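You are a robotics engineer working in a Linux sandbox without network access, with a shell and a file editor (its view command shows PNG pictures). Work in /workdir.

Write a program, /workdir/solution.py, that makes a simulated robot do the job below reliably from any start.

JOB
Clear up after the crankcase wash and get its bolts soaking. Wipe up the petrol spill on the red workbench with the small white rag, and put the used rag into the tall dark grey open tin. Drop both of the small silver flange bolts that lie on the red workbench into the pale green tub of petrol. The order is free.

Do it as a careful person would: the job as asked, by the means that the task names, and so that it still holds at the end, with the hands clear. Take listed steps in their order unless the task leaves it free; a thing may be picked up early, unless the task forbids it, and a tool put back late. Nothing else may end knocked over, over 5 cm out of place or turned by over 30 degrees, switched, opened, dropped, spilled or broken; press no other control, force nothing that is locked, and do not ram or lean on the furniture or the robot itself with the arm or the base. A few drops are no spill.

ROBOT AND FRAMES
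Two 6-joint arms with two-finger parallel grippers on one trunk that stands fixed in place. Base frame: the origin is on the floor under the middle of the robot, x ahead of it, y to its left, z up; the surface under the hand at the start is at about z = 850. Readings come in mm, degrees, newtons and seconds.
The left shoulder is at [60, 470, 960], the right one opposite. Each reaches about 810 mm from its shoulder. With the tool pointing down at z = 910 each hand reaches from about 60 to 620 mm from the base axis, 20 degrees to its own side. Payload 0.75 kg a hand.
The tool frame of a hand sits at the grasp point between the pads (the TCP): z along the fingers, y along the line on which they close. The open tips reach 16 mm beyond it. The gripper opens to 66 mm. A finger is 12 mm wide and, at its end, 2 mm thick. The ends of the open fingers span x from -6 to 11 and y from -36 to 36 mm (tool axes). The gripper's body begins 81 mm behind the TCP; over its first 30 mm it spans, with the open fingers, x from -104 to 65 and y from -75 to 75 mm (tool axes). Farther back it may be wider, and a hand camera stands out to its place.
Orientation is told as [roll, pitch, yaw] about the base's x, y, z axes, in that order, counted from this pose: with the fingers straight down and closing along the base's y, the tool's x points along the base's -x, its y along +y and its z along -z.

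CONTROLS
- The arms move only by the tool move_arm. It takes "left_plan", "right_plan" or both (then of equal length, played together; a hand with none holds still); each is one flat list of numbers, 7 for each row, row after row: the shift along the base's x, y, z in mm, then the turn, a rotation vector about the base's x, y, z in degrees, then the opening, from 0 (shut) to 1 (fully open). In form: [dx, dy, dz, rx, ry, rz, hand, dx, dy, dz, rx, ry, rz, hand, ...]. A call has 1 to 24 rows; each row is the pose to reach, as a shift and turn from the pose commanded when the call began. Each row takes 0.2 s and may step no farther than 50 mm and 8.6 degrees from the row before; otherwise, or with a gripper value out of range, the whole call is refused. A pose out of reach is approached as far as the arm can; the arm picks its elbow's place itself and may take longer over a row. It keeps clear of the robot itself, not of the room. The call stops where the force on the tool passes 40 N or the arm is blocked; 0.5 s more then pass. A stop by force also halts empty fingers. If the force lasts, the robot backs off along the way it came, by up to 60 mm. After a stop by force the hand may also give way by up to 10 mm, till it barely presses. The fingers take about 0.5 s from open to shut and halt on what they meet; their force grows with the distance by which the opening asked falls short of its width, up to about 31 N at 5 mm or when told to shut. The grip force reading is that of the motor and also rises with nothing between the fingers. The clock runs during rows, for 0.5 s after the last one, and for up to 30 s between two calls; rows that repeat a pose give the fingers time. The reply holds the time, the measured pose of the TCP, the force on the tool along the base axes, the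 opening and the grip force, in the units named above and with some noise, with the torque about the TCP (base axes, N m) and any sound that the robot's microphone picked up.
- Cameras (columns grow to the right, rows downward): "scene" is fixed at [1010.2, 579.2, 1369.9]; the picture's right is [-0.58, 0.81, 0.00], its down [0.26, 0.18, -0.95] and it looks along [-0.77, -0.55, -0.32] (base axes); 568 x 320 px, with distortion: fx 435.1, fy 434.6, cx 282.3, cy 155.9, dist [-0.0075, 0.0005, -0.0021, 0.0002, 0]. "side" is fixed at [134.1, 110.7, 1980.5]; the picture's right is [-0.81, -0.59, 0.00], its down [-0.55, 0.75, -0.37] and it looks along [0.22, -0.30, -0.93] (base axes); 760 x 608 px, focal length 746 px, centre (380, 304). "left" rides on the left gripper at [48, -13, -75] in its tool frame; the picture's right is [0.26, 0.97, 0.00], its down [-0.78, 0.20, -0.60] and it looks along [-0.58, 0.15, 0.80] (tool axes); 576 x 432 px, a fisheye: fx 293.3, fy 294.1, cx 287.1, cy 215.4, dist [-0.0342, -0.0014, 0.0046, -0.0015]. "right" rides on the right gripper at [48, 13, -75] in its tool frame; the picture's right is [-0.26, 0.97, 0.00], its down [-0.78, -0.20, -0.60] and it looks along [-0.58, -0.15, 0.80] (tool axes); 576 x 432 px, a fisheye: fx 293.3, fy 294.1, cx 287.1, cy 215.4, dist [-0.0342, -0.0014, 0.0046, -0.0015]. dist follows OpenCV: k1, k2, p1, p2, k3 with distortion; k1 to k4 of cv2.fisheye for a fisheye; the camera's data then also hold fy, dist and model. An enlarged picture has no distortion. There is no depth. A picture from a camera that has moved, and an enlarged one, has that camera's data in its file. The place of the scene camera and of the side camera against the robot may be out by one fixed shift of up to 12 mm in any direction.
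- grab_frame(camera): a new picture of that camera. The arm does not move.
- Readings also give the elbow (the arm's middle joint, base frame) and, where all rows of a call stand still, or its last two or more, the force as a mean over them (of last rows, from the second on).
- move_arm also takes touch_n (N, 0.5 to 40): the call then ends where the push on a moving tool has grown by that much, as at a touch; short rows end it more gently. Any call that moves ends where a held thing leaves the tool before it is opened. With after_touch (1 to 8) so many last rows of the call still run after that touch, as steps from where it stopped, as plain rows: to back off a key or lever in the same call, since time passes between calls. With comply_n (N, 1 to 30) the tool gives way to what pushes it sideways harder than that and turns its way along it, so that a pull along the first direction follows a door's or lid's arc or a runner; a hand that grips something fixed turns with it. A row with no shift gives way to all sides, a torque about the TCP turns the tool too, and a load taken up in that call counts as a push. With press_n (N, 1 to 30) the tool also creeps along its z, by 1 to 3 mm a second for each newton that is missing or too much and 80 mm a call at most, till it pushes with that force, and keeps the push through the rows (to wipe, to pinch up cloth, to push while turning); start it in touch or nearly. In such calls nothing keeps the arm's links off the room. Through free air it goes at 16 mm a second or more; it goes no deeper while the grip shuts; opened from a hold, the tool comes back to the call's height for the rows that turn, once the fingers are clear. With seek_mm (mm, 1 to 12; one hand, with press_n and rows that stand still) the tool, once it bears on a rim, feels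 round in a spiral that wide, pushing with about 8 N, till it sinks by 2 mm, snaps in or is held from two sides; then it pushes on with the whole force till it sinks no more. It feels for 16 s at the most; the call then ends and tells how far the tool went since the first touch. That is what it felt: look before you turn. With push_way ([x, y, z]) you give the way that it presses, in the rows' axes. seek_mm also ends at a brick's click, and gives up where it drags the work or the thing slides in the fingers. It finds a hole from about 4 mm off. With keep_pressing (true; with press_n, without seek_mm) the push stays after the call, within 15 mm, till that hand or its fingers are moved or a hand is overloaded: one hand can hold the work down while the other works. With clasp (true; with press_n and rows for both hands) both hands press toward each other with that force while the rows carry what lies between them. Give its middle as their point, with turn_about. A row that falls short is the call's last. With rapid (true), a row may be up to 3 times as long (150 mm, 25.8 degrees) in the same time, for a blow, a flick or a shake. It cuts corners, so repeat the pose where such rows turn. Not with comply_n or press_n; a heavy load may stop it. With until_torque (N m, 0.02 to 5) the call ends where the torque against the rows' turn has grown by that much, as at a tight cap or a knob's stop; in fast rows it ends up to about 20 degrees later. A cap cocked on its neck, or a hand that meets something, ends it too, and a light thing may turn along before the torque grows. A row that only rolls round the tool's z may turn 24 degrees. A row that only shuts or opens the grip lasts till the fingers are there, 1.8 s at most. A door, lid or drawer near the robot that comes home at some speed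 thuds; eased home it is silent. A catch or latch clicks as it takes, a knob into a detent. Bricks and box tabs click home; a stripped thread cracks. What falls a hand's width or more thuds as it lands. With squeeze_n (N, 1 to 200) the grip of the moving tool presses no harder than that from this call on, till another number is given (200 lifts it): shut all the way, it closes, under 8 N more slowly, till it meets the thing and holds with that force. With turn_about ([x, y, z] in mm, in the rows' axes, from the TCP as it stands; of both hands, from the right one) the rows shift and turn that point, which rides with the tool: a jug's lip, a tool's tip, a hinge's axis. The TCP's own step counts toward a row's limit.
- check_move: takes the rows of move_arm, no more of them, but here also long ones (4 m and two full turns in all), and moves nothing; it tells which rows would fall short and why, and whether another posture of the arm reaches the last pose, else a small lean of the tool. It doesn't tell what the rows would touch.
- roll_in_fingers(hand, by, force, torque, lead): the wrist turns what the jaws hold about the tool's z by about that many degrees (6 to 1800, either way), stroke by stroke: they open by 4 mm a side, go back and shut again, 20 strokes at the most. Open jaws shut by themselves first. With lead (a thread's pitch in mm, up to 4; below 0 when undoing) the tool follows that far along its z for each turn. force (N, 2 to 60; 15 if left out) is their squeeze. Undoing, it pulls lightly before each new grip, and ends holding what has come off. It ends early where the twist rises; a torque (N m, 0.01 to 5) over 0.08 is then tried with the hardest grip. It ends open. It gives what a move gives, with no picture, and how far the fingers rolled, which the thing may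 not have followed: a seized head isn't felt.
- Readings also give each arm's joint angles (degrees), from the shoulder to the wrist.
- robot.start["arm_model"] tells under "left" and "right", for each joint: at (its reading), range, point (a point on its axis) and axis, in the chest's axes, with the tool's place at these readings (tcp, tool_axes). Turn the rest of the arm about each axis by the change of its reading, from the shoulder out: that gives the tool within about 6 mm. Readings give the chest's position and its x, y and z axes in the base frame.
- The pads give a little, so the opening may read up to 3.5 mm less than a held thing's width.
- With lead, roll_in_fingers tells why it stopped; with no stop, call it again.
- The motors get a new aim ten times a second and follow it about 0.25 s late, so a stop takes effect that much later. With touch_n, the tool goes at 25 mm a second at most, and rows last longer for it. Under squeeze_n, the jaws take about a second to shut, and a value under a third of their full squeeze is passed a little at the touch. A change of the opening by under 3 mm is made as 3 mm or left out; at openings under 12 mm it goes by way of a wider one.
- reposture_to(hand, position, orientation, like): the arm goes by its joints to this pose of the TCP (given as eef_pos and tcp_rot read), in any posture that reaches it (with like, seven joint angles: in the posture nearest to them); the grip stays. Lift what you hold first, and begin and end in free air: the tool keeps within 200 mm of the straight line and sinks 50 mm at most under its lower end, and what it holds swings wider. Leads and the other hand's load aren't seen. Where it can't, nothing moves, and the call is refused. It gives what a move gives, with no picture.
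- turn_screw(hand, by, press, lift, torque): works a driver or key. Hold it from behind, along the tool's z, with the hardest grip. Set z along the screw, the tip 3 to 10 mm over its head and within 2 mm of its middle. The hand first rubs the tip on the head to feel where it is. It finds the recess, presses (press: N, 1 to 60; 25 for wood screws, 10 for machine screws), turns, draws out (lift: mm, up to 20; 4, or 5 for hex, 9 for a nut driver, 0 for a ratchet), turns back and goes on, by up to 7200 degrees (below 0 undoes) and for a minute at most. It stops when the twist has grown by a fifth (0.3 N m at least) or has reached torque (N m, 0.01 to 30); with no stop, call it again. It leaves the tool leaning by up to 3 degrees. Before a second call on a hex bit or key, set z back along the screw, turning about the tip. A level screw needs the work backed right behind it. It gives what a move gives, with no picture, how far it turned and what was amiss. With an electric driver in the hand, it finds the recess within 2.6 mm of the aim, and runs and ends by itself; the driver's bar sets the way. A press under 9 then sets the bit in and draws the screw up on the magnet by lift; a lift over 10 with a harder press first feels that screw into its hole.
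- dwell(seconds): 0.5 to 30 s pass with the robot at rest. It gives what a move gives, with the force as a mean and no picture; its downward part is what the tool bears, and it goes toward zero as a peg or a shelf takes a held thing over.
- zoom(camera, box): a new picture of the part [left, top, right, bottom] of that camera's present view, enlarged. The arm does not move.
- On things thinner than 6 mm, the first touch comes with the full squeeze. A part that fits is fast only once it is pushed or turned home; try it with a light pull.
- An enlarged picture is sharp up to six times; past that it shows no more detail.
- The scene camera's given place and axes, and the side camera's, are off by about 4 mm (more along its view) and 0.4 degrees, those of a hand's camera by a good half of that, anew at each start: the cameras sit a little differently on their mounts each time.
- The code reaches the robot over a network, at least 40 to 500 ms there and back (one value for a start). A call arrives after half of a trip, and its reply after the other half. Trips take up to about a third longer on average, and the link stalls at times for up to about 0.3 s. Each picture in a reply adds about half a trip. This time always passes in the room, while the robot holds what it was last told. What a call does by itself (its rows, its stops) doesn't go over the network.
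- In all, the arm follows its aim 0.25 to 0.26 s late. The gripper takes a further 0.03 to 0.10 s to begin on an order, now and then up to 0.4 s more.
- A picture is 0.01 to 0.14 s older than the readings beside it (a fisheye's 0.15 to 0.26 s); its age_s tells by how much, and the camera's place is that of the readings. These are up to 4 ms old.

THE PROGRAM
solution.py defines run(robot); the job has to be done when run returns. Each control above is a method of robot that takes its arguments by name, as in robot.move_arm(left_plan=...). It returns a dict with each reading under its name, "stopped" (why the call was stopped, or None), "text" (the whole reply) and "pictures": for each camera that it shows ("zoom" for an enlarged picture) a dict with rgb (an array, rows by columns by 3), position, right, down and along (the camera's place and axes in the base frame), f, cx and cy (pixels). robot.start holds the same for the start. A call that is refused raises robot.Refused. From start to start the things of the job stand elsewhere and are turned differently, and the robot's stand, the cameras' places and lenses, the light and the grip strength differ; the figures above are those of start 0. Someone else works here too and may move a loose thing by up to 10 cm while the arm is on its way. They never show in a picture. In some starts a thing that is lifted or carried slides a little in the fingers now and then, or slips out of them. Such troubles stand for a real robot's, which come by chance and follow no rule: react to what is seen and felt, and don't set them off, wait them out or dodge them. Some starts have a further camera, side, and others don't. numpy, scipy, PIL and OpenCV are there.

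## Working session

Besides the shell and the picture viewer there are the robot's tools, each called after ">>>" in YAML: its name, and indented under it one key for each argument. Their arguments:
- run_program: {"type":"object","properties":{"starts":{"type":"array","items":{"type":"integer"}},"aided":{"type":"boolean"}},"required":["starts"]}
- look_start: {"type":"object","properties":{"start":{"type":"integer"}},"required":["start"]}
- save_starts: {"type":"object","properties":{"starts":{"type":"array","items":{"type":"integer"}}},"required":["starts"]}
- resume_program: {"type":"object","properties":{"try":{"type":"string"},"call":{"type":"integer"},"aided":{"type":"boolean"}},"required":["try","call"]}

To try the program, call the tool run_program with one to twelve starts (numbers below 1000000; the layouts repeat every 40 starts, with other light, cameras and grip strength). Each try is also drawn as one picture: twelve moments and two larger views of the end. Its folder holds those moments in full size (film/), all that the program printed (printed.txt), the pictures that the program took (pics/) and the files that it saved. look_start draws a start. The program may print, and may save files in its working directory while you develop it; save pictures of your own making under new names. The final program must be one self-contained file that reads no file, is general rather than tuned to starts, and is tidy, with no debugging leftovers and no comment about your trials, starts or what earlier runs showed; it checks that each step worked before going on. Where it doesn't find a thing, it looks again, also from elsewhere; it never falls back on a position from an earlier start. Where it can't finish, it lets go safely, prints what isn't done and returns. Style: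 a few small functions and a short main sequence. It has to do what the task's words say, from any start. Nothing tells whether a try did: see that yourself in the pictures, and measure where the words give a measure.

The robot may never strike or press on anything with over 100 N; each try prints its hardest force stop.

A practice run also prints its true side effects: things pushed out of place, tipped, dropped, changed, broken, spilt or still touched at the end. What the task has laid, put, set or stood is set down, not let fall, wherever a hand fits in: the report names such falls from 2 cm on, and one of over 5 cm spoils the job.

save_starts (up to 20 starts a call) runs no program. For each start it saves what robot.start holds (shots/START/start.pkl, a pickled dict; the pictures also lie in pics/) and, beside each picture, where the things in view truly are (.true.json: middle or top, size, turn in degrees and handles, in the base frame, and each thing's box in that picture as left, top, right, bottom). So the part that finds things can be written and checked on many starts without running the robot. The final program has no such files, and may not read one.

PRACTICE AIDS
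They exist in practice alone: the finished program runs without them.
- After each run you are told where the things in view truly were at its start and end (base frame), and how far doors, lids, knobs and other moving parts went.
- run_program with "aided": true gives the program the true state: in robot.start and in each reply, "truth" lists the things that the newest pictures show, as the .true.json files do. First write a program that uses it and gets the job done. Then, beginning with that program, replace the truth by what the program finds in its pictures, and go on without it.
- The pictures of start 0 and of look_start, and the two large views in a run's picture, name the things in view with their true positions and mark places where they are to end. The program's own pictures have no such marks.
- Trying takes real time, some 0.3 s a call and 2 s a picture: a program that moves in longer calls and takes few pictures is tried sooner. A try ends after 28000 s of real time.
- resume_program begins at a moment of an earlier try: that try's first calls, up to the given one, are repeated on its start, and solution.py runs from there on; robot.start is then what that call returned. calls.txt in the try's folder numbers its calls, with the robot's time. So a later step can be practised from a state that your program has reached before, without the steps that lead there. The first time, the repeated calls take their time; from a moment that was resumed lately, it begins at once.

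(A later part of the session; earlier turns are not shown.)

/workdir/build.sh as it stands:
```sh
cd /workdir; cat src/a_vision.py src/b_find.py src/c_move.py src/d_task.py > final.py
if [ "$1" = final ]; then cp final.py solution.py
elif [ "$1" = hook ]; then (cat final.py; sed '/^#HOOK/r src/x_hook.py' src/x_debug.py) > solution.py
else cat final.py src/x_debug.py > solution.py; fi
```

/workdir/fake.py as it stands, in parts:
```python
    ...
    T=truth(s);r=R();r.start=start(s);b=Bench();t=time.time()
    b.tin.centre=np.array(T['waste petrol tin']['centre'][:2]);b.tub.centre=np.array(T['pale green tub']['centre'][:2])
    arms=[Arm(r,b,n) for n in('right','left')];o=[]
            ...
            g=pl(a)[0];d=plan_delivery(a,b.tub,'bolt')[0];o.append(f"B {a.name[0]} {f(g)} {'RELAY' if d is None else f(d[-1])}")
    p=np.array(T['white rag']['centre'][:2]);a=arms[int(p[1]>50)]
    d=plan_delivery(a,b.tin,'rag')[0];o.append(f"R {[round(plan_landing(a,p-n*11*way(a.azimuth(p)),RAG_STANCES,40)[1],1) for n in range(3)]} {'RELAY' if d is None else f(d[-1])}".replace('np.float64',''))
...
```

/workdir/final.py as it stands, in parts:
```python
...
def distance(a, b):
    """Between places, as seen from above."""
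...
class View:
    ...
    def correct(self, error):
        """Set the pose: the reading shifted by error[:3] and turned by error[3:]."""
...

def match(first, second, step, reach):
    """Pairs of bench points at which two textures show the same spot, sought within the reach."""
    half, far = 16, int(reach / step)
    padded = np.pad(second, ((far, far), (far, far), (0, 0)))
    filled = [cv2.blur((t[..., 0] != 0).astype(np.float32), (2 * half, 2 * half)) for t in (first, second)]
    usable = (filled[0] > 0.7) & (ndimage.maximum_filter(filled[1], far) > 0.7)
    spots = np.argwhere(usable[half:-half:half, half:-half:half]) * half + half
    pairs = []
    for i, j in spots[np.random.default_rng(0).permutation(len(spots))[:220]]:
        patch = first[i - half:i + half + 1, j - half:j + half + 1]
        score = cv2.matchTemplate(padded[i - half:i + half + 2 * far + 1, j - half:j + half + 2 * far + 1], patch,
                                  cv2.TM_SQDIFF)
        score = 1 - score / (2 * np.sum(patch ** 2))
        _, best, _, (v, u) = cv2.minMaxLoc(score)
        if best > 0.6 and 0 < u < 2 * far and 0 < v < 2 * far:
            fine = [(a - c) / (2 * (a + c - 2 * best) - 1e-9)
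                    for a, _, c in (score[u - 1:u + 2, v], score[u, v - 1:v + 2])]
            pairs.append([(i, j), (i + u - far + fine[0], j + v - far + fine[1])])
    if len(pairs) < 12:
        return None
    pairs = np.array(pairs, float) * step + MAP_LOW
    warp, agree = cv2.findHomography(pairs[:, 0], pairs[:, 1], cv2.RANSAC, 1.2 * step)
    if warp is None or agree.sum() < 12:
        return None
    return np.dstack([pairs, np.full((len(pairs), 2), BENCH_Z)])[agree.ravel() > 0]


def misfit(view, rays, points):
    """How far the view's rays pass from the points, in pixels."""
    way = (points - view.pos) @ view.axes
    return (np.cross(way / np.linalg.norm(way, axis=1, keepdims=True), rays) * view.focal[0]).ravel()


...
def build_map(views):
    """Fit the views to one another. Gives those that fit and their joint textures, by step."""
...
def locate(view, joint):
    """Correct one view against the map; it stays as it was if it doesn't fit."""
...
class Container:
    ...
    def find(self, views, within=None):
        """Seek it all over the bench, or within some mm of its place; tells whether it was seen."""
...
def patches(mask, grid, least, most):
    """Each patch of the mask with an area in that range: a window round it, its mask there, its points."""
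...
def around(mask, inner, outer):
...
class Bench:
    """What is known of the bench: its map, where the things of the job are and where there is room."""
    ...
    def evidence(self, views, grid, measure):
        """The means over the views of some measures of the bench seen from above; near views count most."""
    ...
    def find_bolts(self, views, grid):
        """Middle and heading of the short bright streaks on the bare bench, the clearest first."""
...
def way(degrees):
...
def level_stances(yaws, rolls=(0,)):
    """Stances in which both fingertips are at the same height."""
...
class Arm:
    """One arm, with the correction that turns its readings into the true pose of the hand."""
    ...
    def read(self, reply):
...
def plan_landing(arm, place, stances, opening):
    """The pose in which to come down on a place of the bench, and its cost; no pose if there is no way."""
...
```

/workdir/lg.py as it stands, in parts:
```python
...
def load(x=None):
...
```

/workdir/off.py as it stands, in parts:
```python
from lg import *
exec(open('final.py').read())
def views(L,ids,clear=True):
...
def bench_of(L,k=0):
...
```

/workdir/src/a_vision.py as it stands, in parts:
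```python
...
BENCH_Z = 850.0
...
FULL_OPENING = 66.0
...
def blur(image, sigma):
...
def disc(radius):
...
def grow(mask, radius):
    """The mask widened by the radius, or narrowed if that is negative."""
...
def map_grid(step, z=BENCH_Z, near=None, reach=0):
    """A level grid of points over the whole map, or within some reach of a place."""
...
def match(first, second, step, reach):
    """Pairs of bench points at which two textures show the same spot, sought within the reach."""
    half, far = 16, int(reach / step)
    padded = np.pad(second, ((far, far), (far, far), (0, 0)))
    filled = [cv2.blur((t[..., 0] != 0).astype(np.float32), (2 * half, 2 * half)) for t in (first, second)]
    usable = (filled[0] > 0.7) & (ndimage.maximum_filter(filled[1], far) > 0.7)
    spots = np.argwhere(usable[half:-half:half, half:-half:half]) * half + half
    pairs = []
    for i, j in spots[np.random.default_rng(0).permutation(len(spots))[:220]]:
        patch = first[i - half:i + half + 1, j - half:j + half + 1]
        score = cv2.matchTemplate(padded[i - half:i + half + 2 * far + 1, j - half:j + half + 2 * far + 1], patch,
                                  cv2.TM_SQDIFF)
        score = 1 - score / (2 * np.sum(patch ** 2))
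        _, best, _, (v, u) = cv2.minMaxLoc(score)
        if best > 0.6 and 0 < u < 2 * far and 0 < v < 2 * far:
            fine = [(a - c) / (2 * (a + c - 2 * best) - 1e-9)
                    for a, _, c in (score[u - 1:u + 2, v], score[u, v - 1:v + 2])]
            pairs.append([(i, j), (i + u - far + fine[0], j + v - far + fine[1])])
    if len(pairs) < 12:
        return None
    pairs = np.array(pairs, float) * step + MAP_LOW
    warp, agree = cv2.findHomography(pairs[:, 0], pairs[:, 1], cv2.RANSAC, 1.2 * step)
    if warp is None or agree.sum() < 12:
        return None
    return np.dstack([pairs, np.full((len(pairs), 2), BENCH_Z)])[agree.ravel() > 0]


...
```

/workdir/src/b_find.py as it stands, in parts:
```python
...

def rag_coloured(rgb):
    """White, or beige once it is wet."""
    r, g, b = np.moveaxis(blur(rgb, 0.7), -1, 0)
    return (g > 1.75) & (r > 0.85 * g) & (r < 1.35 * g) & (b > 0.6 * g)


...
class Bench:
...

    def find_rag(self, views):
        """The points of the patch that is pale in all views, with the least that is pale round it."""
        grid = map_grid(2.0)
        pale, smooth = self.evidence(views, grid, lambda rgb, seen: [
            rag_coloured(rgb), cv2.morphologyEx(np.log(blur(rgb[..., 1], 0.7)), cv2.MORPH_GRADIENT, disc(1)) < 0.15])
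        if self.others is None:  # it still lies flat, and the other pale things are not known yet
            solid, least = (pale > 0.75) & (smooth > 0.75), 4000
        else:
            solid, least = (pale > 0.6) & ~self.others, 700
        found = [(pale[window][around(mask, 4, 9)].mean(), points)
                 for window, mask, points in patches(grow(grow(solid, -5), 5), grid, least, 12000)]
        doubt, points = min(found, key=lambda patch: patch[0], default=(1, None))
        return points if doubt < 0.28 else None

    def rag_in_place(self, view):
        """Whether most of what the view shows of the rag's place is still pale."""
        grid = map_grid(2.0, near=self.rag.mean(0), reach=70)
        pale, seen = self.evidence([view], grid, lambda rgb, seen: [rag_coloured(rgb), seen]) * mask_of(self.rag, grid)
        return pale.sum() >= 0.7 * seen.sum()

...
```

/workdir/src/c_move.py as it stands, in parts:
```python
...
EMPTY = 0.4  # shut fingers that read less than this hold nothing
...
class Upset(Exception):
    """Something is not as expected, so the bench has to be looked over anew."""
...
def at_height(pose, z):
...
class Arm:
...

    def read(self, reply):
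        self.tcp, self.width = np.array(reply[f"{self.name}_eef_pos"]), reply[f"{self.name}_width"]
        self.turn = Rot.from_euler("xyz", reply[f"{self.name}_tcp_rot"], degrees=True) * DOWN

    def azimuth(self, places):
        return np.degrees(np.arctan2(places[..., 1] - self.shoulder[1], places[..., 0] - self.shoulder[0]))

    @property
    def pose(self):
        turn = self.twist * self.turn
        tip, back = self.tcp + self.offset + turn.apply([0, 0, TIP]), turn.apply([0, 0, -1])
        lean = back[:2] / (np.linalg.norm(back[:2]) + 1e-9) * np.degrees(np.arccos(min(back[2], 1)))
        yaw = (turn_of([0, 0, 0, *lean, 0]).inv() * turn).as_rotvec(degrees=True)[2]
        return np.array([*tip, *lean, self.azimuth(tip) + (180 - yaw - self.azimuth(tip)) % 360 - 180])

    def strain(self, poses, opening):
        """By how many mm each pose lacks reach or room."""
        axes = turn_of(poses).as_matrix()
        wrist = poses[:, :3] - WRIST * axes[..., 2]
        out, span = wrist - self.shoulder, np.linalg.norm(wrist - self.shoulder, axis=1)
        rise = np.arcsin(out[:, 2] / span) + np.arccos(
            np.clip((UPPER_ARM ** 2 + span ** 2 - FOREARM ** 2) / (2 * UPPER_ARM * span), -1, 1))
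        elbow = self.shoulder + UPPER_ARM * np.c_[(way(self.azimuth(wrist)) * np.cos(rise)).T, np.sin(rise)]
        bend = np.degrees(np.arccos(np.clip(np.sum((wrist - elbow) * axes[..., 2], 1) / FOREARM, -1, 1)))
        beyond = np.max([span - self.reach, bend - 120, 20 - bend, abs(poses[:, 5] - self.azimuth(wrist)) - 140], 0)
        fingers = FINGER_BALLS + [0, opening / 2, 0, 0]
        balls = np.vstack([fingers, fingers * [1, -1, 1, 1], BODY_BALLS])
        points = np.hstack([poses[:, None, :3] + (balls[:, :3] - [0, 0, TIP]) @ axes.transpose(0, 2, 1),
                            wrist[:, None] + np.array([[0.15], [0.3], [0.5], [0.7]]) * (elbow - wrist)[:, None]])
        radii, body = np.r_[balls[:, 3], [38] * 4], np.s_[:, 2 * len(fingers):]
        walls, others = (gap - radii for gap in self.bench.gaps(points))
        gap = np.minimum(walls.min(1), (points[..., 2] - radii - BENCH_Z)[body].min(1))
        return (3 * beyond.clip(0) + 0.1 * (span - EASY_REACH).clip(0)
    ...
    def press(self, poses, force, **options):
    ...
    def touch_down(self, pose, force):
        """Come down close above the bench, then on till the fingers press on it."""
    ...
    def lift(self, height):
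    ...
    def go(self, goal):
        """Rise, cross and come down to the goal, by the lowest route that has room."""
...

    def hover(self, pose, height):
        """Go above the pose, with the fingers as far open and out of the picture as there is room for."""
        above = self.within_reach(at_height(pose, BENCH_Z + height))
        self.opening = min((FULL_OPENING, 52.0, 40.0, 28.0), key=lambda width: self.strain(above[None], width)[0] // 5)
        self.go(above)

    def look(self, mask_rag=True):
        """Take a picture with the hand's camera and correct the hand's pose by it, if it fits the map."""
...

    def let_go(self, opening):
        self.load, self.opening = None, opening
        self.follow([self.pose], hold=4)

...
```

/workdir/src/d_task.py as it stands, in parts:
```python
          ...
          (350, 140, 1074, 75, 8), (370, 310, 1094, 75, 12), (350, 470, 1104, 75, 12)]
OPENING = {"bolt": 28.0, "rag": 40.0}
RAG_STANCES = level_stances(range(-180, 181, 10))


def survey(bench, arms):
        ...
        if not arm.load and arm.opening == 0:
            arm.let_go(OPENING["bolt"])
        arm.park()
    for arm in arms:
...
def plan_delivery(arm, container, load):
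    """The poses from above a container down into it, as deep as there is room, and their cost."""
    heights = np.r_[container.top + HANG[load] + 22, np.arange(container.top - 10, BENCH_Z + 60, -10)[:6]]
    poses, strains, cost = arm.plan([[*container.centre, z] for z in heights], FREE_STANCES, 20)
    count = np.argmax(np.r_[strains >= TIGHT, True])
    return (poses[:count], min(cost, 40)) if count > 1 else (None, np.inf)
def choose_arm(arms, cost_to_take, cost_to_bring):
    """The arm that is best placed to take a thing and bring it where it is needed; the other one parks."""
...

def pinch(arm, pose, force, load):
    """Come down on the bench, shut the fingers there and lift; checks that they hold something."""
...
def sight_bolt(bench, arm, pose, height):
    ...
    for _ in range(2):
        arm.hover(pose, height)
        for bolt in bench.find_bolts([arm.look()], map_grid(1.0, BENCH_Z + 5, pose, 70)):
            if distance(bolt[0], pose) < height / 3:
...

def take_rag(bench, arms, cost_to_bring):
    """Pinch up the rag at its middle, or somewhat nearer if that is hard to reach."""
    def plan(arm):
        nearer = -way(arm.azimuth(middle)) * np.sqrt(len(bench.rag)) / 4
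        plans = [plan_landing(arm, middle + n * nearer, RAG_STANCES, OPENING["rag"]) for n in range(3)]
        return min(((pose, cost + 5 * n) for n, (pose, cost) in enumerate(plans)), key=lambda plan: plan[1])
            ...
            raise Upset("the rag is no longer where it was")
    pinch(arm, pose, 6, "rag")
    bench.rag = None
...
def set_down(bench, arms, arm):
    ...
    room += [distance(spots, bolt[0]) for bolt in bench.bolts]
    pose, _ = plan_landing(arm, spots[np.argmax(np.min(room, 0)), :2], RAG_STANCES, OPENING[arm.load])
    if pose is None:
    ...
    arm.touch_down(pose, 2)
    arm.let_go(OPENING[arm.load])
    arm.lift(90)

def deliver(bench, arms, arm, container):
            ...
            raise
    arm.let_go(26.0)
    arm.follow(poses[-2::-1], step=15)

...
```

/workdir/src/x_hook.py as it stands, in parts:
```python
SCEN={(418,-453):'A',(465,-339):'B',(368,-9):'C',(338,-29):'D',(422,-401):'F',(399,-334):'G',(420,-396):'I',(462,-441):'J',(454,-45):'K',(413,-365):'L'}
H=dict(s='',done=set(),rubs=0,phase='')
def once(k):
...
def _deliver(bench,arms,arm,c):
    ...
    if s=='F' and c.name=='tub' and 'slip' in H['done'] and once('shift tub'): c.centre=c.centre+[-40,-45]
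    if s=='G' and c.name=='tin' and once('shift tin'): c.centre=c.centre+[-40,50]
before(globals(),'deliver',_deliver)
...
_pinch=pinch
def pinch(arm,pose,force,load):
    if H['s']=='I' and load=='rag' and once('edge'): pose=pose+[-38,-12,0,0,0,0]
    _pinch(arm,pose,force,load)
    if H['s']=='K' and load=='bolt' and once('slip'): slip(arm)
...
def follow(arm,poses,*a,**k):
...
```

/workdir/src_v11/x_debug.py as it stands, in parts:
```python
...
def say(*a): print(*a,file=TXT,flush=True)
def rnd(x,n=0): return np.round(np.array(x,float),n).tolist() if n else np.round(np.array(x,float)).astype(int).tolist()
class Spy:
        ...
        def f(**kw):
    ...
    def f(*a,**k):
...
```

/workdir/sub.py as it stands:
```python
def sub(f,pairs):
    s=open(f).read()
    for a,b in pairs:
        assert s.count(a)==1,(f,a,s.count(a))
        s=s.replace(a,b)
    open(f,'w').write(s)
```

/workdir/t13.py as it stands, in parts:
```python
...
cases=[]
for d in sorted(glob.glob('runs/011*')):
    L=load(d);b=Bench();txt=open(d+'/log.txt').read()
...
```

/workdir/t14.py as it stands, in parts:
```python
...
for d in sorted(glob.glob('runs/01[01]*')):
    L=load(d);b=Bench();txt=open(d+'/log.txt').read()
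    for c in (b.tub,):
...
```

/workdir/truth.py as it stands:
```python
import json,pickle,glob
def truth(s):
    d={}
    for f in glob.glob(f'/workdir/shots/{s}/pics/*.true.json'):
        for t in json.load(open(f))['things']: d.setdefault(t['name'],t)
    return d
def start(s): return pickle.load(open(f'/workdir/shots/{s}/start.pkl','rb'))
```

View /workdir/v/a.jpg

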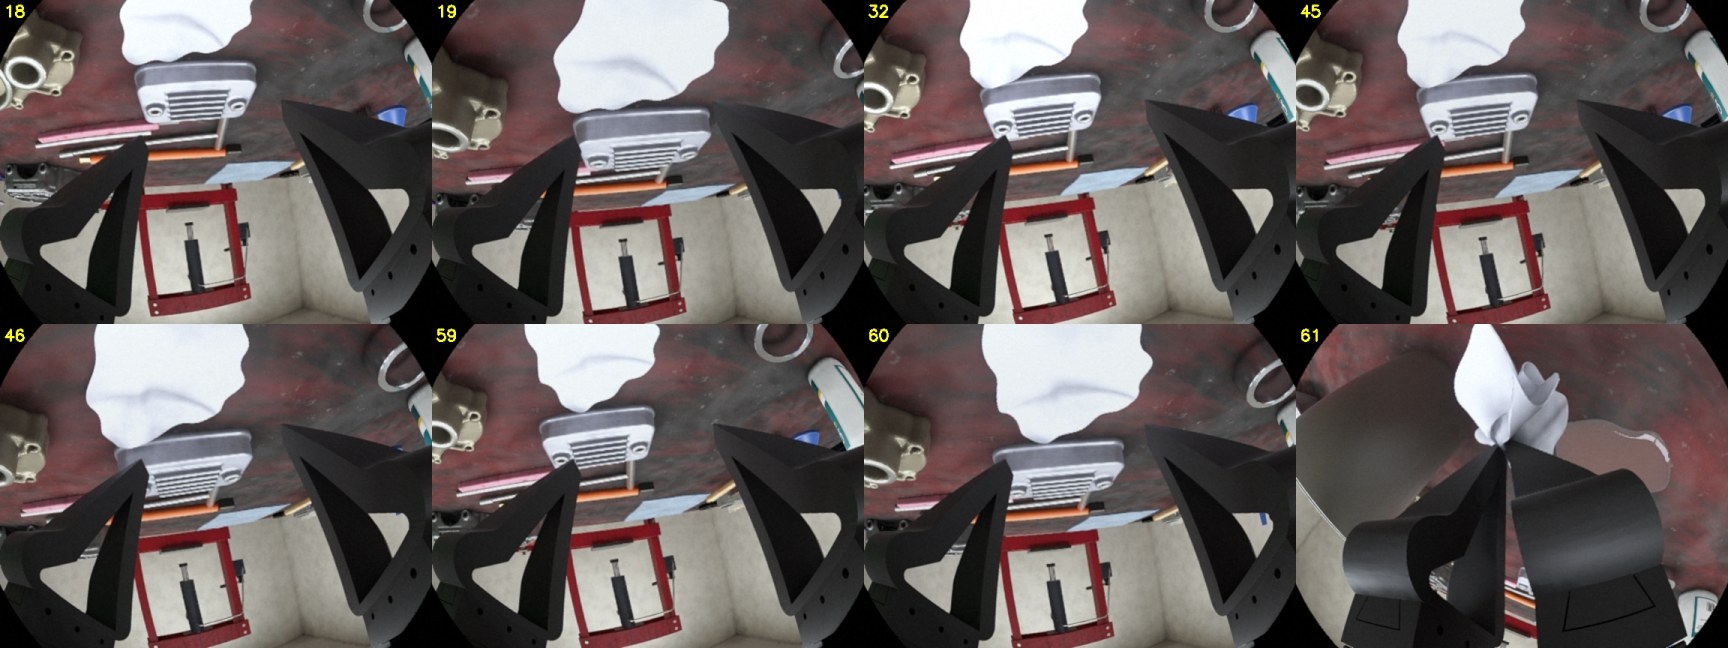

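```bash
cd /workdir && cat > t17.py <<'E'
from off import *
import glob,re,inspect,time
src=open('final.py').read();m=src[src.index('def match('):src.index('def misfit(')]
def variant(half,gap,fill):
    ns=dict(globals());exec(m.replace('half, far = 16',f'half, far = {half}').replace('usable[half:-half:half, half:-half:half]) * half',f'usable[half:-half:{gap}, half:-half:{gap}]) * {gap}').replace('> 0.7',f'> {fill}'),ns);return ns['match']
V=[(16,16,.7),(16,8,.7),(12,6,.7),(16,6,.55)];M=[variant(*v) for v in V]
tot=0
for d in sorted(glob.glob('runs/01[12]*')):
    txt=open(d+'/log.txt').read();L=None
    for i,ok,e,p in re.findall(r'look (\d+) (\w+) (\[.*?\]) true (\[.*?\])',txt):
        i=int(i);p=eval(p)
        if i<12: continue
        tot+=1
        if ok=='False':
            L=L or load(d)
            if any(i in s for s in L['surveys']): print(d,i,'survey');continue
            print(d[5:],i,np.round(p).astype(int).tolist(),L['pics'][i]['load'],e)
            for mm in M[1:]:
                match=mm;v,=views(L,[i]);locate(v,L['bench']['joint']);print('      ',v.fitted,np.round(v.error,1) if v.fitted else '',end='')
            print()
print(tot)
E
python3 t17.py 2>&1 | cut -c1-200 | head -70
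```

```text
011_start4 20 [405, 82, 930, 18, 32, -30] rag [-2.8, -2.2, 1.1, -2.2, 0.2, 1.5]
       False        False        False 
012_start2 32 [646, -126, 947, -30, -17, 30] None [4.7, -7.9, 1.5, -3.3, -3.5, -1.6]
       False        False        False 
012_start2 45 [649, -126, 946, -30, -17, 30] None [4.3, -4.3, -0.9, -3.1, -3.9, -1.7]
       False        False        False 
012_start2 46 [653, -124, 902, -31, -18, 30] None [4.5, -4.4, -0.9, -3.1, -3.9, -1.7]
       False        False        False 
012_start44 20 [404, 85, 928, 18, 32, -30] rag [0.3, -1.4, 1.1, -2.1, 0.6, 1.5]
       False        False        False 
012_start50 62 [402, -209, 927, 0, 24, 0] rag [-7.7, 2.1, 7.8, 1.2, -1.6, 1.4]
       False        False        False 
012_start53 19 [639, -119, 894, -30, -17, 30] None [-4.9, 1.6, -1.2, -3.0, -1.6, 4.3]
       False        False        False 
012_start99 19 [592, -124, 896, -26, -15, 30] None [-1.0, 3.2, -0.8, -1.4, -0.5, -0.1]
       False        False        False 
1323
```

```bash
cd /workdir && sed -i 's/match=mm;/locate.__globals__["match"]=mm;/' t17.py && python3 t17.py 2>&1 | cut -c1-200 | head -70; grep -h -E "look (18|19) " runs/01[12]_start2/log.txt runs/012_start{53,99}/log.txt runs/011_start{13,19}/log.txt
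```

```text
011_start4 20 [405, 82, 930, 18, 32, -30] rag [-2.8, -2.2, 1.1, -2.2, 0.2, 1.5]
       True [-0.8 -0.3  5.6 -1.7  0.3  1.4]       True [-1.2  4.2  6.9 -3.3  0.2  1.3]       True [ 0.6 -1.9  6.1 -1.2  0.8  1.5]
012_start2 32 [646, -126, 947, -30, -17, 30] None [4.7, -7.9, 1.5, -3.3, -3.5, -1.6]
       True [ 1.  10.8 -0.9  0.  -3.1 -1.1]       True [ 1.2 10.6 -0.8  0.1 -3.1 -1.1]       True [ 0.5 10.7 -0.4 -0.  -3.1 -1.2]
012_start2 45 [649, -126, 946, -30, -17, 30] None [4.3, -4.3, -0.9, -3.1, -3.9, -1.7]
       True [ 0.6 10.7 -0.8 -0.1 -3.2 -1.3]       True [ 1.1 11.  -1.7 -0.  -3.3 -1.2]       True [ 0.8 10.8 -1.6 -0.  -3.3 -1.2]
012_start2 46 [653, -124, 902, -31, -18, 30] None [4.5, -4.4, -0.9, -3.1, -3.9, -1.7]
       False        True [-0.1 13.7 -2.8 -0.2 -3.8 -1.4]       True [ 0.4 12.9 -1.3 -0.2 -3.3 -1.3]
012_start44 20 [404, 85, 928, 18, 32, -30] rag [0.3, -1.4, 1.1, -2.1, 0.6, 1.5]
       True [-1.2  8.1  5.3 -4.5 -0.2  1.2]       True [-1.4  7.2  4.9 -4.1 -0.3  1.2]       True [-1.9  7.9  4.5 -4.4 -0.5  1.2]
012_start50 62 [402, -209, 927, 0, 24, 0] rag [-7.7, 2.1, 7.8, 1.2, -1.6, 1.4]
       True [-3.6  1.8  1.8  2.3  0.3  1.8]       True [-1.5  2.4  1.4  2.3  0.9  1.7]       True [-1.6  2.6  1.4  2.3  0.9  1.7]
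012_start53 19 [639, -119, 894, -30, -17, 30] None [-4.9, 1.6, -1.2, -3.0, -1.6, 4.3]
       True [-6.2  4.2 -2.1 -3.2 -2.3  4. ]       True [-5.7  3.  -0.7 -3.2 -1.9  4.2]       True [-5.8  3.  -0.5 -3.3 -1.8  4.2]
012_start99 19 [592, -124, 896, -26, -15, 30] None [-1.0, 3.2, -0.8, -1.4, -0.5, -0.1]
       True [-2.7  3.6 -1.2 -1.6 -0.6  0. ]       True [-3.3  3.3 -1.9 -1.5 -0.9  0.1]       True [-3.2  3.2 -1.7 -1.5 -0.9  0.1]
1323
   look 18 True [1.6, 10.3, -0.3, 0.3, -3.3, -0.7] true [650.8, -112.7, 951.4, -33.3, -17.7, 29.9]
   look 19 True [1.9, 10.4, -1.4, 0.2, -3.3, -0.7] true [653.7, -123.4, 900.3, -30.9, -17.6, 29.8]
   look 18 True [1.8, 10.7, -0.1, 0.3, -3.3, -0.7] true [649.8, -114.3, 951.7, -33.1, -17.4, 29.9]
   look 19 True [2.2, 10.6, -1.6, 0.2, -3.4, -0.6] true [654.2, -123.6, 900.0, -31.0, -17.7, 29.9]
   look 18 True [-5.2, 1.9, -1.2, -3.0, -1.6, 4.3] true [633.9, -115.8, 945.1, -29.4, -15.0, 30.2]
   look 19 False [-4.9, 1.6, -1.2, -3.0, -1.6, 4.3] true [638.7, -119.3, 893.5, -30.2, -17.2, 29.8]
   look 18 True [-1.0, 3.2, -0.8, -1.4, -0.5, -0.1] true [599.4, -119.7, 952.1, -25.3, -14.2, 30.0]
   look 19 False [-1.0, 3.2, -0.8, -1.4, -0.5, -0.1] true [592.1, -124.1, 895.7, -25.8, -14.9, 29.9]
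   look 18 True [-1.0, -0.0, -2.9, -3.0, -2.0, 4.0] true [633.6, -123.2, 942.6, -29.2, -15.1, 30.1]
   look 19 True [-1.2, 1.3, -2.7, -3.2, -2.1, 3.9] true [638.7, -119.1, 901.0, -30.7, -17.6, 30.1]
   look 18 True [1.7, 1.9, -1.3, -1.8, -1.0, -1.0] true [594.9, -127.1, 955.2, -21.4, -11.8, 29.6]
   look 19 True [1.3, 2.5, -1.9, -1.8, -1.2, -0.5] true [594.5, -124.8, 894.8, -21.5, -12.5, 29.9]
```

```bash
cd /workdir && cat > t18.py <<'E'
from off import *
import glob,re,time
src=open('final.py').read();m=src[src.index('def match('):src.index('def misfit(')]
def variant(half,gap,fill,n):
    ns=dict(globals());exec(m.replace('half, far = 16',f'half, far = {half}').replace('usable[half:-half:half, half:-half:half]) * half',f'usable[half:-half:{gap}, half:-half:{gap}]) * {gap}').replace('> 0.7',f'> {fill}').replace('< 12',f'< {n}'),ns);return ns['match']
G=locate.__globals__;old=G['match'];new=variant(16,6,.6,16);G['match']=new
D=[];t=time.time()
for d in sorted(glob.glob('runs/012*')):
    L=load(d);sv={i for s in L['surveys'] for i in s}
    for i,p in enumerate(L['pics']):
        if i in sv: continue
        v,=views(L,[i]);v.correct(L['pics'][i-1]['error'] if L['pics'][i-1]['hand']==p['hand'] else np.zeros(6));locate(v,L['bench']['joint'])
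        tip=p['pose'][:3];e=p['error'];o=v.read_pos+Rot.from_rotvec(e[3:],degrees=True).inv().apply(tip-v.read_pos-e[:3])
        new_tip=v.pos+Rot.from_rotvec(v.error[3:],degrees=True).apply(o-v.read_pos)
        D.append((np.linalg.norm(new_tip-tip),np.linalg.norm(v.error[3:]-e[3:]),v.fitted))
        if not v.fitted or D[-1][0]>4: print(d,i,D[-1],p['load'],np.round(p['pose']))
D=np.array(D);print(len(D),np.percentile(D[:,:2],[50,90,99],axis=0).round(2),time.time()-t)
for d in sorted(glob.glob('runs/011*'))[:8]:
    L=load(d);o=[]
    for mm in (old,new):
        G['match']=mm;vs=views(L,L['surveys'][0]);[v.correct(np.zeros(6)) for v in vs];t=time.time();k,j=build_map(vs);b=Bench();b.tin.find(k);b.tub.find(k)
        T={t['name']:np.array(t['centre'][:2]) for i in range(12) for t in L['pics'][i]['truth']}
        o.append((len(k),(b.tin.centre-T['waste petrol tin']).tolist(),(b.tub.centre-T['pale green tub']).tolist(),round(time.time()-t)))
    print(d,o)
E
python3 t18.py
```

```text
runs/012_start17 59 (np.float64(4.1176262993855595), np.float64(0.33287255538027904), True) rag [ 4.000e+02 -5.400e+01  1.068e+03  1.000e+00  4.700e+01 -9.100e+01]
runs/012_start2 32 (np.float64(22.54211218116768), np.float64(3.365214891145882), True) None [ 646. -126.  947.  -30.  -17.   30.]
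runs/012_start2 45 (np.float64(19.056290591932072), np.float64(3.135825536106269), True) None [ 649. -126.  946.  -30.  -17.   30.]
runs/012_start2 46 (np.float64(21.73745874727814), np.float64(2.849868417512429), True) None [ 653. -124.  902.  -31.  -18.   30.]
runs/012_start44 20 (np.float64(5.861405029891831), np.float64(0.8990124257224678), True) rag [404.  85. 928.  18.  32. -30.]
runs/012_start50 62 (np.float64(10.205292615362108), np.float64(2.985407899353909), True) rag [ 402. -209.  927.   -0.   24.   -0.]
171 [[ 0.2   0.07]
 [ 0.75  0.27]
 [19.86  3.03]] 96.28590202331543
runs/011_start1 [(12, [-2.0, -2.5], [0.0, -1.0], 16), (12, [-2.0, -2.5], [0.0, -1.0], 35)]
runs/011_start10 [(12, [0.5, 1.5], [-2.0, -0.5], 14), (12, [0.5, 1.5], [-2.0, -0.5], 33)]
runs/011_start13 [(12, [-2.5, 2.0], [-4.5, 1.0], 15), (12, [-2.5, 2.0], [-4.5, 1.0], 31)]
runs/011_start15 [(12, [-8.5, -2.5], [-1.5, -0.5], 15), (12, [-8.5, -2.5], [-1.5, -0.5], 32)]
runs/011_start17 [(12, [-6.0, 1.0], [-4.0, -4.5], 14), (12, [-6.0, 1.0], [-4.0, -4.5], 29)]
runs/011_start18 [(12, [-0.5, 0.5], [0.0, -1.5], 14), (12, [-0.5, 0.5], [0.0, -1.5], 30)]
runs/011_start19 [(12, [-1.5, -5.0], [-0.5, -2.5], 14), (12, [-1.5, -5.0], [-0.5, -2.5], 30)]
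runs/011_start2 [(12, [11.0, -8.5], [3.5, 1.0], 15), (12, [11.0, -8.5], [3.5, 1.0], 30)]
```

```bash
cd /workdir && grep -B8 "END pinch" runs/012_start17/log.txt | sed -n 10,19p | cut -c1-130; cat > t19.py <<'E'
from truth import *
exec(open('final.py').read())
class R: pass
ds=[]
for s in range(20):
    T=truth(s)
    for n in T:
        if 'bolt' in n: ds.append((round(distance(T[n]['centre'],T['pale green tub']['centre'])-46.5),round(distance(T[n]['centre'],T['waste petrol tin']['centre'])-61)))
print(sorted(d[0] for d in ds)[:8],sorted(d[1] for d in ds)[:8])
r=R();r.start=start(0);b=Bench();arms=[Arm(r,b,n) for n in('right','left')]
for c,cen in ((b.tub,(380,140.)),(b.tin,(400,-350.))):
    b.tin.centre=b.tub.centre=None;c.centre=np.array(cen)
    for skews,rolls,op in (((0,),(0,-6,6),28),((0,),(0,-6,6,-12,12),24),((0,-30,30),(0,-6,6),28),((0,-30,30),(0,-6,6,-12,12),28),((0,-40,40),(0,-12,12),28),((90,),(0,),54)):
        row=[]
        for ang in range(0,360,45):
            for gap in range(8,120,4):
                p=c.centre+way(ang)*(c.radius+gap)
                st=level_stances([ang+90+k+q for k in range(-540,361,180) for q in skews if abs(ang+90+k+q)<220],rolls)
                if any(plan_landing(a,p,st,op)[0] is not None for a in arms): break
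            row.append(gap)
        print(c.name,skews,rolls,op,row)
E
python3 t19.py
```

```text
--
215 t328/516 l 2 at [335, 357, 967, 40, 7, 2] err [0, 1, -2, 0, 0, 0] F [-2, 1, -9] w 28.1 0.0  
216 t330/517 l 1 at [335, 354, 897, 37, 8, 2] err [1, -2, 12, -3, 1, 0] F [4, 0, 7] w 28.1 0.1  
   look 52 True [1.0, -0.5, 1.4, -0.7, 1.9, 0.0] true [335.0, 354.1, 897.4, 37.1, 8.0, 2.1]
   bolts [([335.0, 356.6], -178, 0.54)]
218 t332/521 l 1 at [334, 355, 856, 40, 7, 2] err [-1, -1, 0, 0, 0, 0] F [2, -1, 5] w 28.1 0.0  
219 t334/524 l 1 at [335, 356, 850, 40, 7, 2] err [1, 0, -6, 0, 0, 0] F [4, -1, 7] w 28.1 0.4 P 
220 t336/529 l 1 at [335, 356, 850, 40, 7, 2] err [0, 1, 0, 0, 0, 0] F [1, 0, 8] w 8.4 33.1 P 
221 t338/533 l 1 at [329, 358, 915, 42, 7, 2] err [-6, 2, -15, 2, 0, 0] F [-1, -1, -10] w 8.4 33.2  
== END pinch 
[34, 44, 52, 65, 70, 73, 86, 93] [77, 77, 87, 91, 93, 106, 133, 135]
tub (0,) (0, -6, 6) 28 [44, 52, 44, 44, 44, 44, 44, 48]
tub (0,) (0, -6, 6, -12, 12) 24 [36, 36, 40, 40, 40, 36, 36, 40]
tub (0, -30, 30) (0, -6, 6) 28 [28, 28, 28, 28, 28, 28, 28, 28]
tub (0, -30, 30) (0, -6, 6, -12, 12) 28 [28, 28, 28, 28, 28, 28, 28, 28]
tub (0, -40, 40) (0, -12, 12) 28 [24, 24, 24, 24, 24, 24, 24, 24]
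tub (90,) (0,) 54 [16, 8, 8, 8, 8, 8, 8, 16]
tin (0,) (0, -6, 6) 28 [48, 48, 48, 64, 48, 48, 64, 48]
tin (0,) (0, -6, 6, -12, 12) 24 [40, 40, 40, 56, 40, 40, 56, 40]
tin (0, -30, 30) (0, -6, 6) 28 [28, 28, 28, 28, 28, 28, 28, 28]
tin (0, -30, 30) (0, -6, 6, -12, 12) 28 [28, 28, 28, 28, 28, 28, 28, 28]
tin (0, -40, 40) (0, -12, 12) 28 [24, 24, 24, 24, 24, 24, 24, 24]
tin (90,) (0,) 54 [20, 8, 8, 8, 8, 8, 8, 8]
```

```bash
cd /workdir && python3 - <<'E'
from sub import sub
sub('src/a_vision.py',[("    half, far = 16, int(reach / step)\n","    half, gap, far = 16, 6, int(reach / step)\n"),
("(filled[0] > 0.7) & (ndimage.maximum_filter(filled[1], far) > 0.7)","(filled[0] > 0.6) & (ndimage.maximum_filter(filled[1], far) > 0.6)"),
("usable[half:-half:half, half:-half:half]) * half + half","usable[half:-half:gap, half:-half:gap]) * gap + half"),
("if len(pairs) < 12:","if len(pairs) < 16:"),("agree.sum() < 12","agree.sum() < 16"),("[:220]","[:160]")])
sub('src/c_move.py',[("""    def hover(self, pose, height):""","""    def hover(self, pose, height, least_opening):"""),
("""        self.opening = min((FULL_OPENING, 52.0, 40.0, 28.0), key=lambda width: self.strain(above[None], width)[0] // 5)
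""","""        self.opening = min(np.linspace(FULL_OPENING, least_opening, 4), key=lambda w: self.strain(above[None], w)[0] // 5)
"""),
("""    def let_go(self, opening):
        self.load, self.opening = None, opening
""","""    def let_go(self):
        self.load, self.opening = None, self.release_opening
"""),
("""    def strain(self, poses, opening):""","""    @property
    def release_opening(self):
        return max(self.width + 10, 26.0) if self.opening == 0 else 26.0

    def strain(self, poses, opening):"""),
("        self.load, self.opening = None, self.release_opening\n","        self.load, self.opening = None, min(self.release_opening, FULL_OPENING)\n"),
])
s=open('src/d_task.py').read()
a=s.index('def pinch(');b=s.index('def take_rag(')
s=s[:a]+'''def pinch(arm, pose, opening, force, load):
    """Come down on the bench, shut the fingers there and lift; checks that they hold something."""
    arm.opening = opening
    arm.touch_down(pose, force)
    arm.opening = 0.0
    arm.press([arm.pose], force, hold=5)
    arm.lift(80)
    if arm.width < EMPTY:
        raise Upset(f"the fingers missed the {load}")
    arm.load = load


def plan_bolt_grip(arm, place, heading):
    """Pose, cost and opening for a bolt: across its shank or, close by a container, aslant or by its ends."""
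    for skews, opening, penalty in (((0,), 28.0, 0), ((-30, 30), 28.0, 20), ((90,), 54.0, 60)):
        yaws = [heading + skew + half_turns for skew in skews for half_turns in range(-360, 361, 180)]
        pose, cost = plan_landing(arm, place, level_stances(yaws, (0, -6, 6)), opening)
        if pose is not None:
            break
    return pose, cost + penalty, opening


def take_bolt(bench, arms):
    """Pick up a bolt, aiming anew at each look on the way down; one look may miss it behind a finger."""
    if not bench.bolts:
        raise Upset("a bolt was not seen")
    place, heading, _ = bench.bolts.pop(0)
    arm = choose_arm(arms, lambda arm: plan_bolt_grip(arm, place, heading)[1],
                     lambda arm: plan_delivery(arm, bench.tub, "bolt")[1])
    pose, _, opening = plan_bolt_grip(arm, place, heading)
    for height in (80, 35):
        for _ in range(2):
            arm.hover(pose, height, opening)
            seen = [middle for middle, turn, _ in bench.find_bolts([arm.look()], map_grid(1.0, BENCH_Z + 5, place, 70))
                    if distance(middle, place) < 14 and abs(way(turn) @ way(heading)) > 0.95]
            if seen:
                pose[:2] = seen[0]
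                break
        else:
            raise Upset("the bolt is no longer where it was")
    pinch(arm, pose, opening, 2, "bolt")
    return arm


'''+s[b:]
open('src/d_task.py','w').write(s)
sub('src/d_task.py',[('''OPENING = {"bolt": 28.0, "rag": 40.0}
RAG_STANCES = level_stances(range(-180, 181, 10))
''','''RAG_OPENING = 40.0
LEVEL_STANCES = level_stances(range(-180, 181, 10))
'''),
('''            arm.let_go(OPENING["bolt"])\n''','''            arm.let_go()\n'''),
('''FREE_STANCES, 20)\n''','''FREE_STANCES, arm.release_opening - 6)\n'''),
('''RAG_STANCES, OPENING["rag"]) for''','''LEVEL_STANCES, RAG_OPENING) for'''),
('''        arm.hover(pose, height)\n''','''        arm.hover(pose, height, RAG_OPENING)\n'''),
('''pinch(arm, pose, 6, "rag")''','''pinch(arm, pose, RAG_OPENING, 6, "rag")'''),
('''RAG_STANCES, OPENING[arm.load])''','''LEVEL_STANCES, arm.release_opening)'''),
('''    arm.let_go(OPENING[arm.load])\n''','''    arm.let_go()\n'''),
('''    arm.let_go(26.0)\n''','''    arm.let_go()\n'''),
])
E
bash build.sh; cat > t20.py <<'E'
from off import *
import glob,sys
def cands(b,vs,G,R):
    def rc(rgb):
        r,g,bl=np.moveaxis(blur(rgb,.7),-1,0);return (g>G)&(r>.85*g)&(r<R*g)&(bl>.6*g)
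    grid=map_grid(2.)
    pale,smooth=b.evidence(vs,grid,lambda rgb,seen:[rc(rgb),cv2.morphologyEx(np.log(blur(rgb[...,1],.7)),cv2.MORPH_GRADIENT,disc(1))<.15])
    if b.others is None: solid,least=(pale>.75)&(smooth>.75),4000
    else: solid,least=grow(grow(pale>.6,3),-3)&~b.others,700
    return [(p.mean(0),len(p)*4,pale[w][m].mean(),pale[w][around(m,4,9)].mean()) for w,m,p in patches(grow(grow(solid,-5),5),grid,least,12000)]
P=[(1.75,1.35),(1.5,1.22),(1.4,1.2)];out={p:[] for p in P}
for d in sorted(glob.glob('runs/012*')+glob.glob('runs/011*')):
    L=load(d)
    for k,s in list(enumerate(L['surveys']))[:4]:
        b=bench_of(L,k);vs=views(L,s)
        if k==0: b.others=None
        if any(L['pics'][i]['load']=='rag' for i in s): continue
        T={t['name']:np.array(t['centre']) for i in s for t in L['pics'][i]['truth']};c=T.get('white rag')
        if c is not None and distance(c,T['waste petrol tin'])<60: c=None
        for p in P:
            C=cands(b,vs,*p);t=[x for x in C if c is not None and distance(x[0],c)<30]
            if c is not None and not t: print(p,'MISSED',d,k)
            out[p]+=[(k==0,any(x is y for y in t),d[5:],k,np.round(x[0]).tolist(),x[1],round(float(x[2]),2),round(float(x[3]),2)) for x in C]
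for p in P:
    print(p)
    for first in (True,False):
        t=sorted([o for o in out[p] if o[0]==first and o[1]],key=lambda o:o[6]-o[7]);f=sorted([o for o in out[p] if o[0]==first and not o[1]],key=lambda o:o[7]-o[6])
        print('  true',[o[2:] for o in t[:3]]);print('  false',len(f),[o[2:] for o in f[:3]])
E
time python3 t20.py
```

```text
(1.75, 1.35)
  true [('011_start15', 0, [639.0, -122.0], 6984, 1.0, 0.22), ('011_start1', 0, [643.0, -176.0], 7824, 0.98, 0.15), ('011_start19', 0, [592.0, -125.0], 7908, 1.0, 0.13)]
  false 14 [('012_start44', 0, [673.0, 480.0], 5964, 0.98, 0.54), ('011_start18', 0, [670.0, 482.0], 5828, 0.99, 0.56), ('011_start4', 0, [674.0, 477.0], 6012, 0.98, 0.55)]
  true [('012_start55', 2, [397.0, -183.0], 784, 0.72, 0.17), ('012_start55', 1, [394.0, -178.0], 972, 0.71, 0.11), ('012_start55', 3, [368.0, -185.0], 2852, 0.67, 0.02)]
  false 61 [('012_start55', 1, [344.0, -186.0], 1192, 0.8, 0.13), ('011_start8', 1, [722.0, 65.0], 1008, 0.79, 0.28), ('011_start4', 1, [663.0, 26.0], 748, 0.64, 0.35)]
(1.5, 1.22)
  true [('011_start15', 0, [639.0, -122.0], 6984, 1.0, 0.25), ('011_start1', 0, [643.0, -176.0], 7824, 0.98, 0.19), ('011_start19', 0, [592.0, -125.0], 7908, 1.0, 0.17)]
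  false 14 [('011_start4', 0, [674.0, 477.0], 6012, 0.98, 0.55), ('012_start44', 0, [673.0, 480.0], 5964, 0.98, 0.55), ('011_start8', 0, [671.0, 484.0], 5932, 0.99, 0.57)]
  true [('012_start17', 3, [636.0, 176.0], 10172, 0.97, 0.22), ('012_start17', 1, [636.0, 176.0], 10128, 0.98, 0.22), ('012_start50', 1, [640.0, -118.0], 10000, 0.97, 0.21)]
  false 87 [('011_start8', 1, [721.0, 65.0], 1112, 0.85, 0.34), ('011_start4', 1, [722.0, 58.0], 1216, 0.84, 0.34), ('012_start88', 1, [724.0, 67.0], 940, 0.83, 0.35)]
(1.4, 1.2)
  true [('011_start15', 0, [639.0, -122.0], 6984, 1.0, 0.27), ('011_start1', 0, [643.0, -176.0], 7824, 0.98, 0.21), ('011_start19', 0, [592.0, -125.0], 7908, 1.0, 0.19)]
  false 14 [('012_start44', 0, [673.0, 480.0], 5964, 0.98, 0.55), ('011_start8', 0, [671.0, 484.0], 5932, 0.99, 0.57), ('011_start17', 0, [662.0, 478.0], 5920, 0.98, 0.56)]
  true [('012_start17', 1, [636.0, 176.0], 10336, 0.98, 0.23), ('012_start50', 1, [640.0, -118.0], 10240, 0.97, 0.22), ('012_start50', 2, [640.0, -118.0], 10232, 0.97, 0.22)]
  false 119 [('011_start18', 1, [146.0, 339.0], 772, 0.96, 0.2), ('012_start17', 3, [440.0, 152.0], 4900, 0.78, 0.06), ('011_start17', 3, [604.0, 643.0], 700, 0.98, 0.28)]
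real	4m51.487s
user	4m52.025s
sys	0m6.219s
```

```bash
cd /workdir && python3 - <<'E'
from sub import sub
s=open('src/b_find.py').read()
a=s.index('    def find_rag(');b=s.index('    def rag_in_place(')
s=s[:a]+'''    def find_rag(self, views):
        """The points of the patch that is pale in all views and stands out best from what is round it."""
        grid, fresh = map_grid(2.0), self.others is None
        pale, smooth = self.evidence(views, grid, lambda rgb, seen: [
            rag_coloured(rgb, fresh),
            cv2.morphologyEx(np.log(blur(rgb[..., 1], 0.7)), cv2.MORPH_GRADIENT, disc(1)) < 0.15])
        if fresh:  # it still lies flat, and the other pale things are not known yet
            solid, least = (pale > 0.75) & (smooth > 0.75), 4000
        else:
            solid, least = grow(grow(pale > 0.6, 3), -3) & ~self.others, 700
        found = [(pale[window][mask].mean() - pale[window][around(mask, 4, 9)].mean(), points)
                 for window, mask, points in patches(grow(grow(solid, -5), 5), grid, least, 12000)]
        score, points = max(found, key=lambda patch: patch[0], default=(0, None))
        return points if score > 0.6 else None

'''+s[b:]
open('src/b_find.py','w').write(s)
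sub('src/b_find.py',[('''def rag_coloured(rgb):
    """White, or beige once it is wet."""''','''def rag_coloured(rgb, fresh=False):
    """White, or beige and duller once it is wet."""'''),
("(g > 1.75) & (r > 0.85 * g) & (r < 1.35 * g) & (b > 0.6 * g)","(g > (1.75 if fresh else 1.5)) & (r > 0.85 * g) & (r < 1.22 * g) & (b > 0.6 * g)")])
sub('src/x_hook.py',[("SCEN={(418,-453):'A',(465,-339):'B',(368,-9):'C',(338,-29):'D',(422,-401):'F',(399,-334):'G',(420,-396):'I',(462,-441):'J',(454,-45):'K',(413,-365):'L'}",
"SCEN={(418,-453):'M',(465,-339):'B',(368,-9):'N',(338,-29):'J',(422,-401):'O',(399,-334):'A',(420,-396):'C',(462,-441):'J',(454,-45):'L',(413,-365):'M',(422,-91):'P'}"),
("def pinch(arm,pose,force,load):","def pinch(arm,pose,opening,force,load):"),("_pinch(arm,pose,force,load)","_pinch(arm,pose,opening,force,load)"),
("""    if s=='G' and c.name=='tin'""","""    if s in 'MNO' and s and c.name=='tub' and once('near'):
        gap={'M':14,'N':18,'O':32}[s];best=None
        for ang in range(0,360,30):
            p=c.centre+way(ang)*(c.radius+gap+8);yaw=arm.pose[5]
            # the bolt lies along the tool's x; turn the hand so that it lies along the wall
            st=level_stances([ang+90+k for k in range(-540,361,180)],(0,-12,12,-24,24,-33,33))
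            q,cost=plan_landing(arm,p,st,12)
            if q is not None and p[0]>bench.front+25 and (best is None or cost<best[0]): best=cost,q
        q=best[1];say('   HOOK at',rnd(q));arm.go(at_height(q,920));arm.look();arm.follow([at_height(q,862)],step=10);arm.load=None;arm.opening=13.;arm.follow([arm.pose],hold=5);arm.lift(90);arm.opening=26.
        raise Upset('hook left the bolt by the tub')
    if s=='P' and c.name=='tin' and once('shift tin'): c.centre=c.centre+[-30,45]
    if s=='G' and c.name=='tin'""")])
E
bash build.sh hook; python3 fake.py 2>&1 | tail -1; python3 - <<'E'
import os;os.chdir('/workdir')
from off import *
L=load('55');b=bench_of(L,1)
for k in (1,2,3): r=b.find_rag(views(L,L['surveys'][k]));print(r.mean(0),len(r)*4)
class R: pass
from truth import start
r=R();r.start=start(0);a=Arm(r,b,'left');print(a.release_opening,plan_bolt_grip(a,b.tub.centre+[0,-62],0.),plan_bolt_grip(a,b.tub.centre+[0,-80],0.))
E
```

```text
NameError: name 'RAG_STANCES' is not defined. Did you mean: 'FREE_STANCES'?
[ 368.64131812 -183.80988593] 3156
[ 368.85290482 -184.79851669] 3236
[ 368.13584906 -184.15345912] 3180
26.0 (array([396.5,  52.5, 850. ,   0. ,   0. , -90. ]), np.float64(84.64480552374884), 54.0) (array([ 396.5       ,   34.5       ,  850.        ,  -34.64101615,
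        -20.        , -150.        ]), np.float64(41.84398467625802), 28.0)
```

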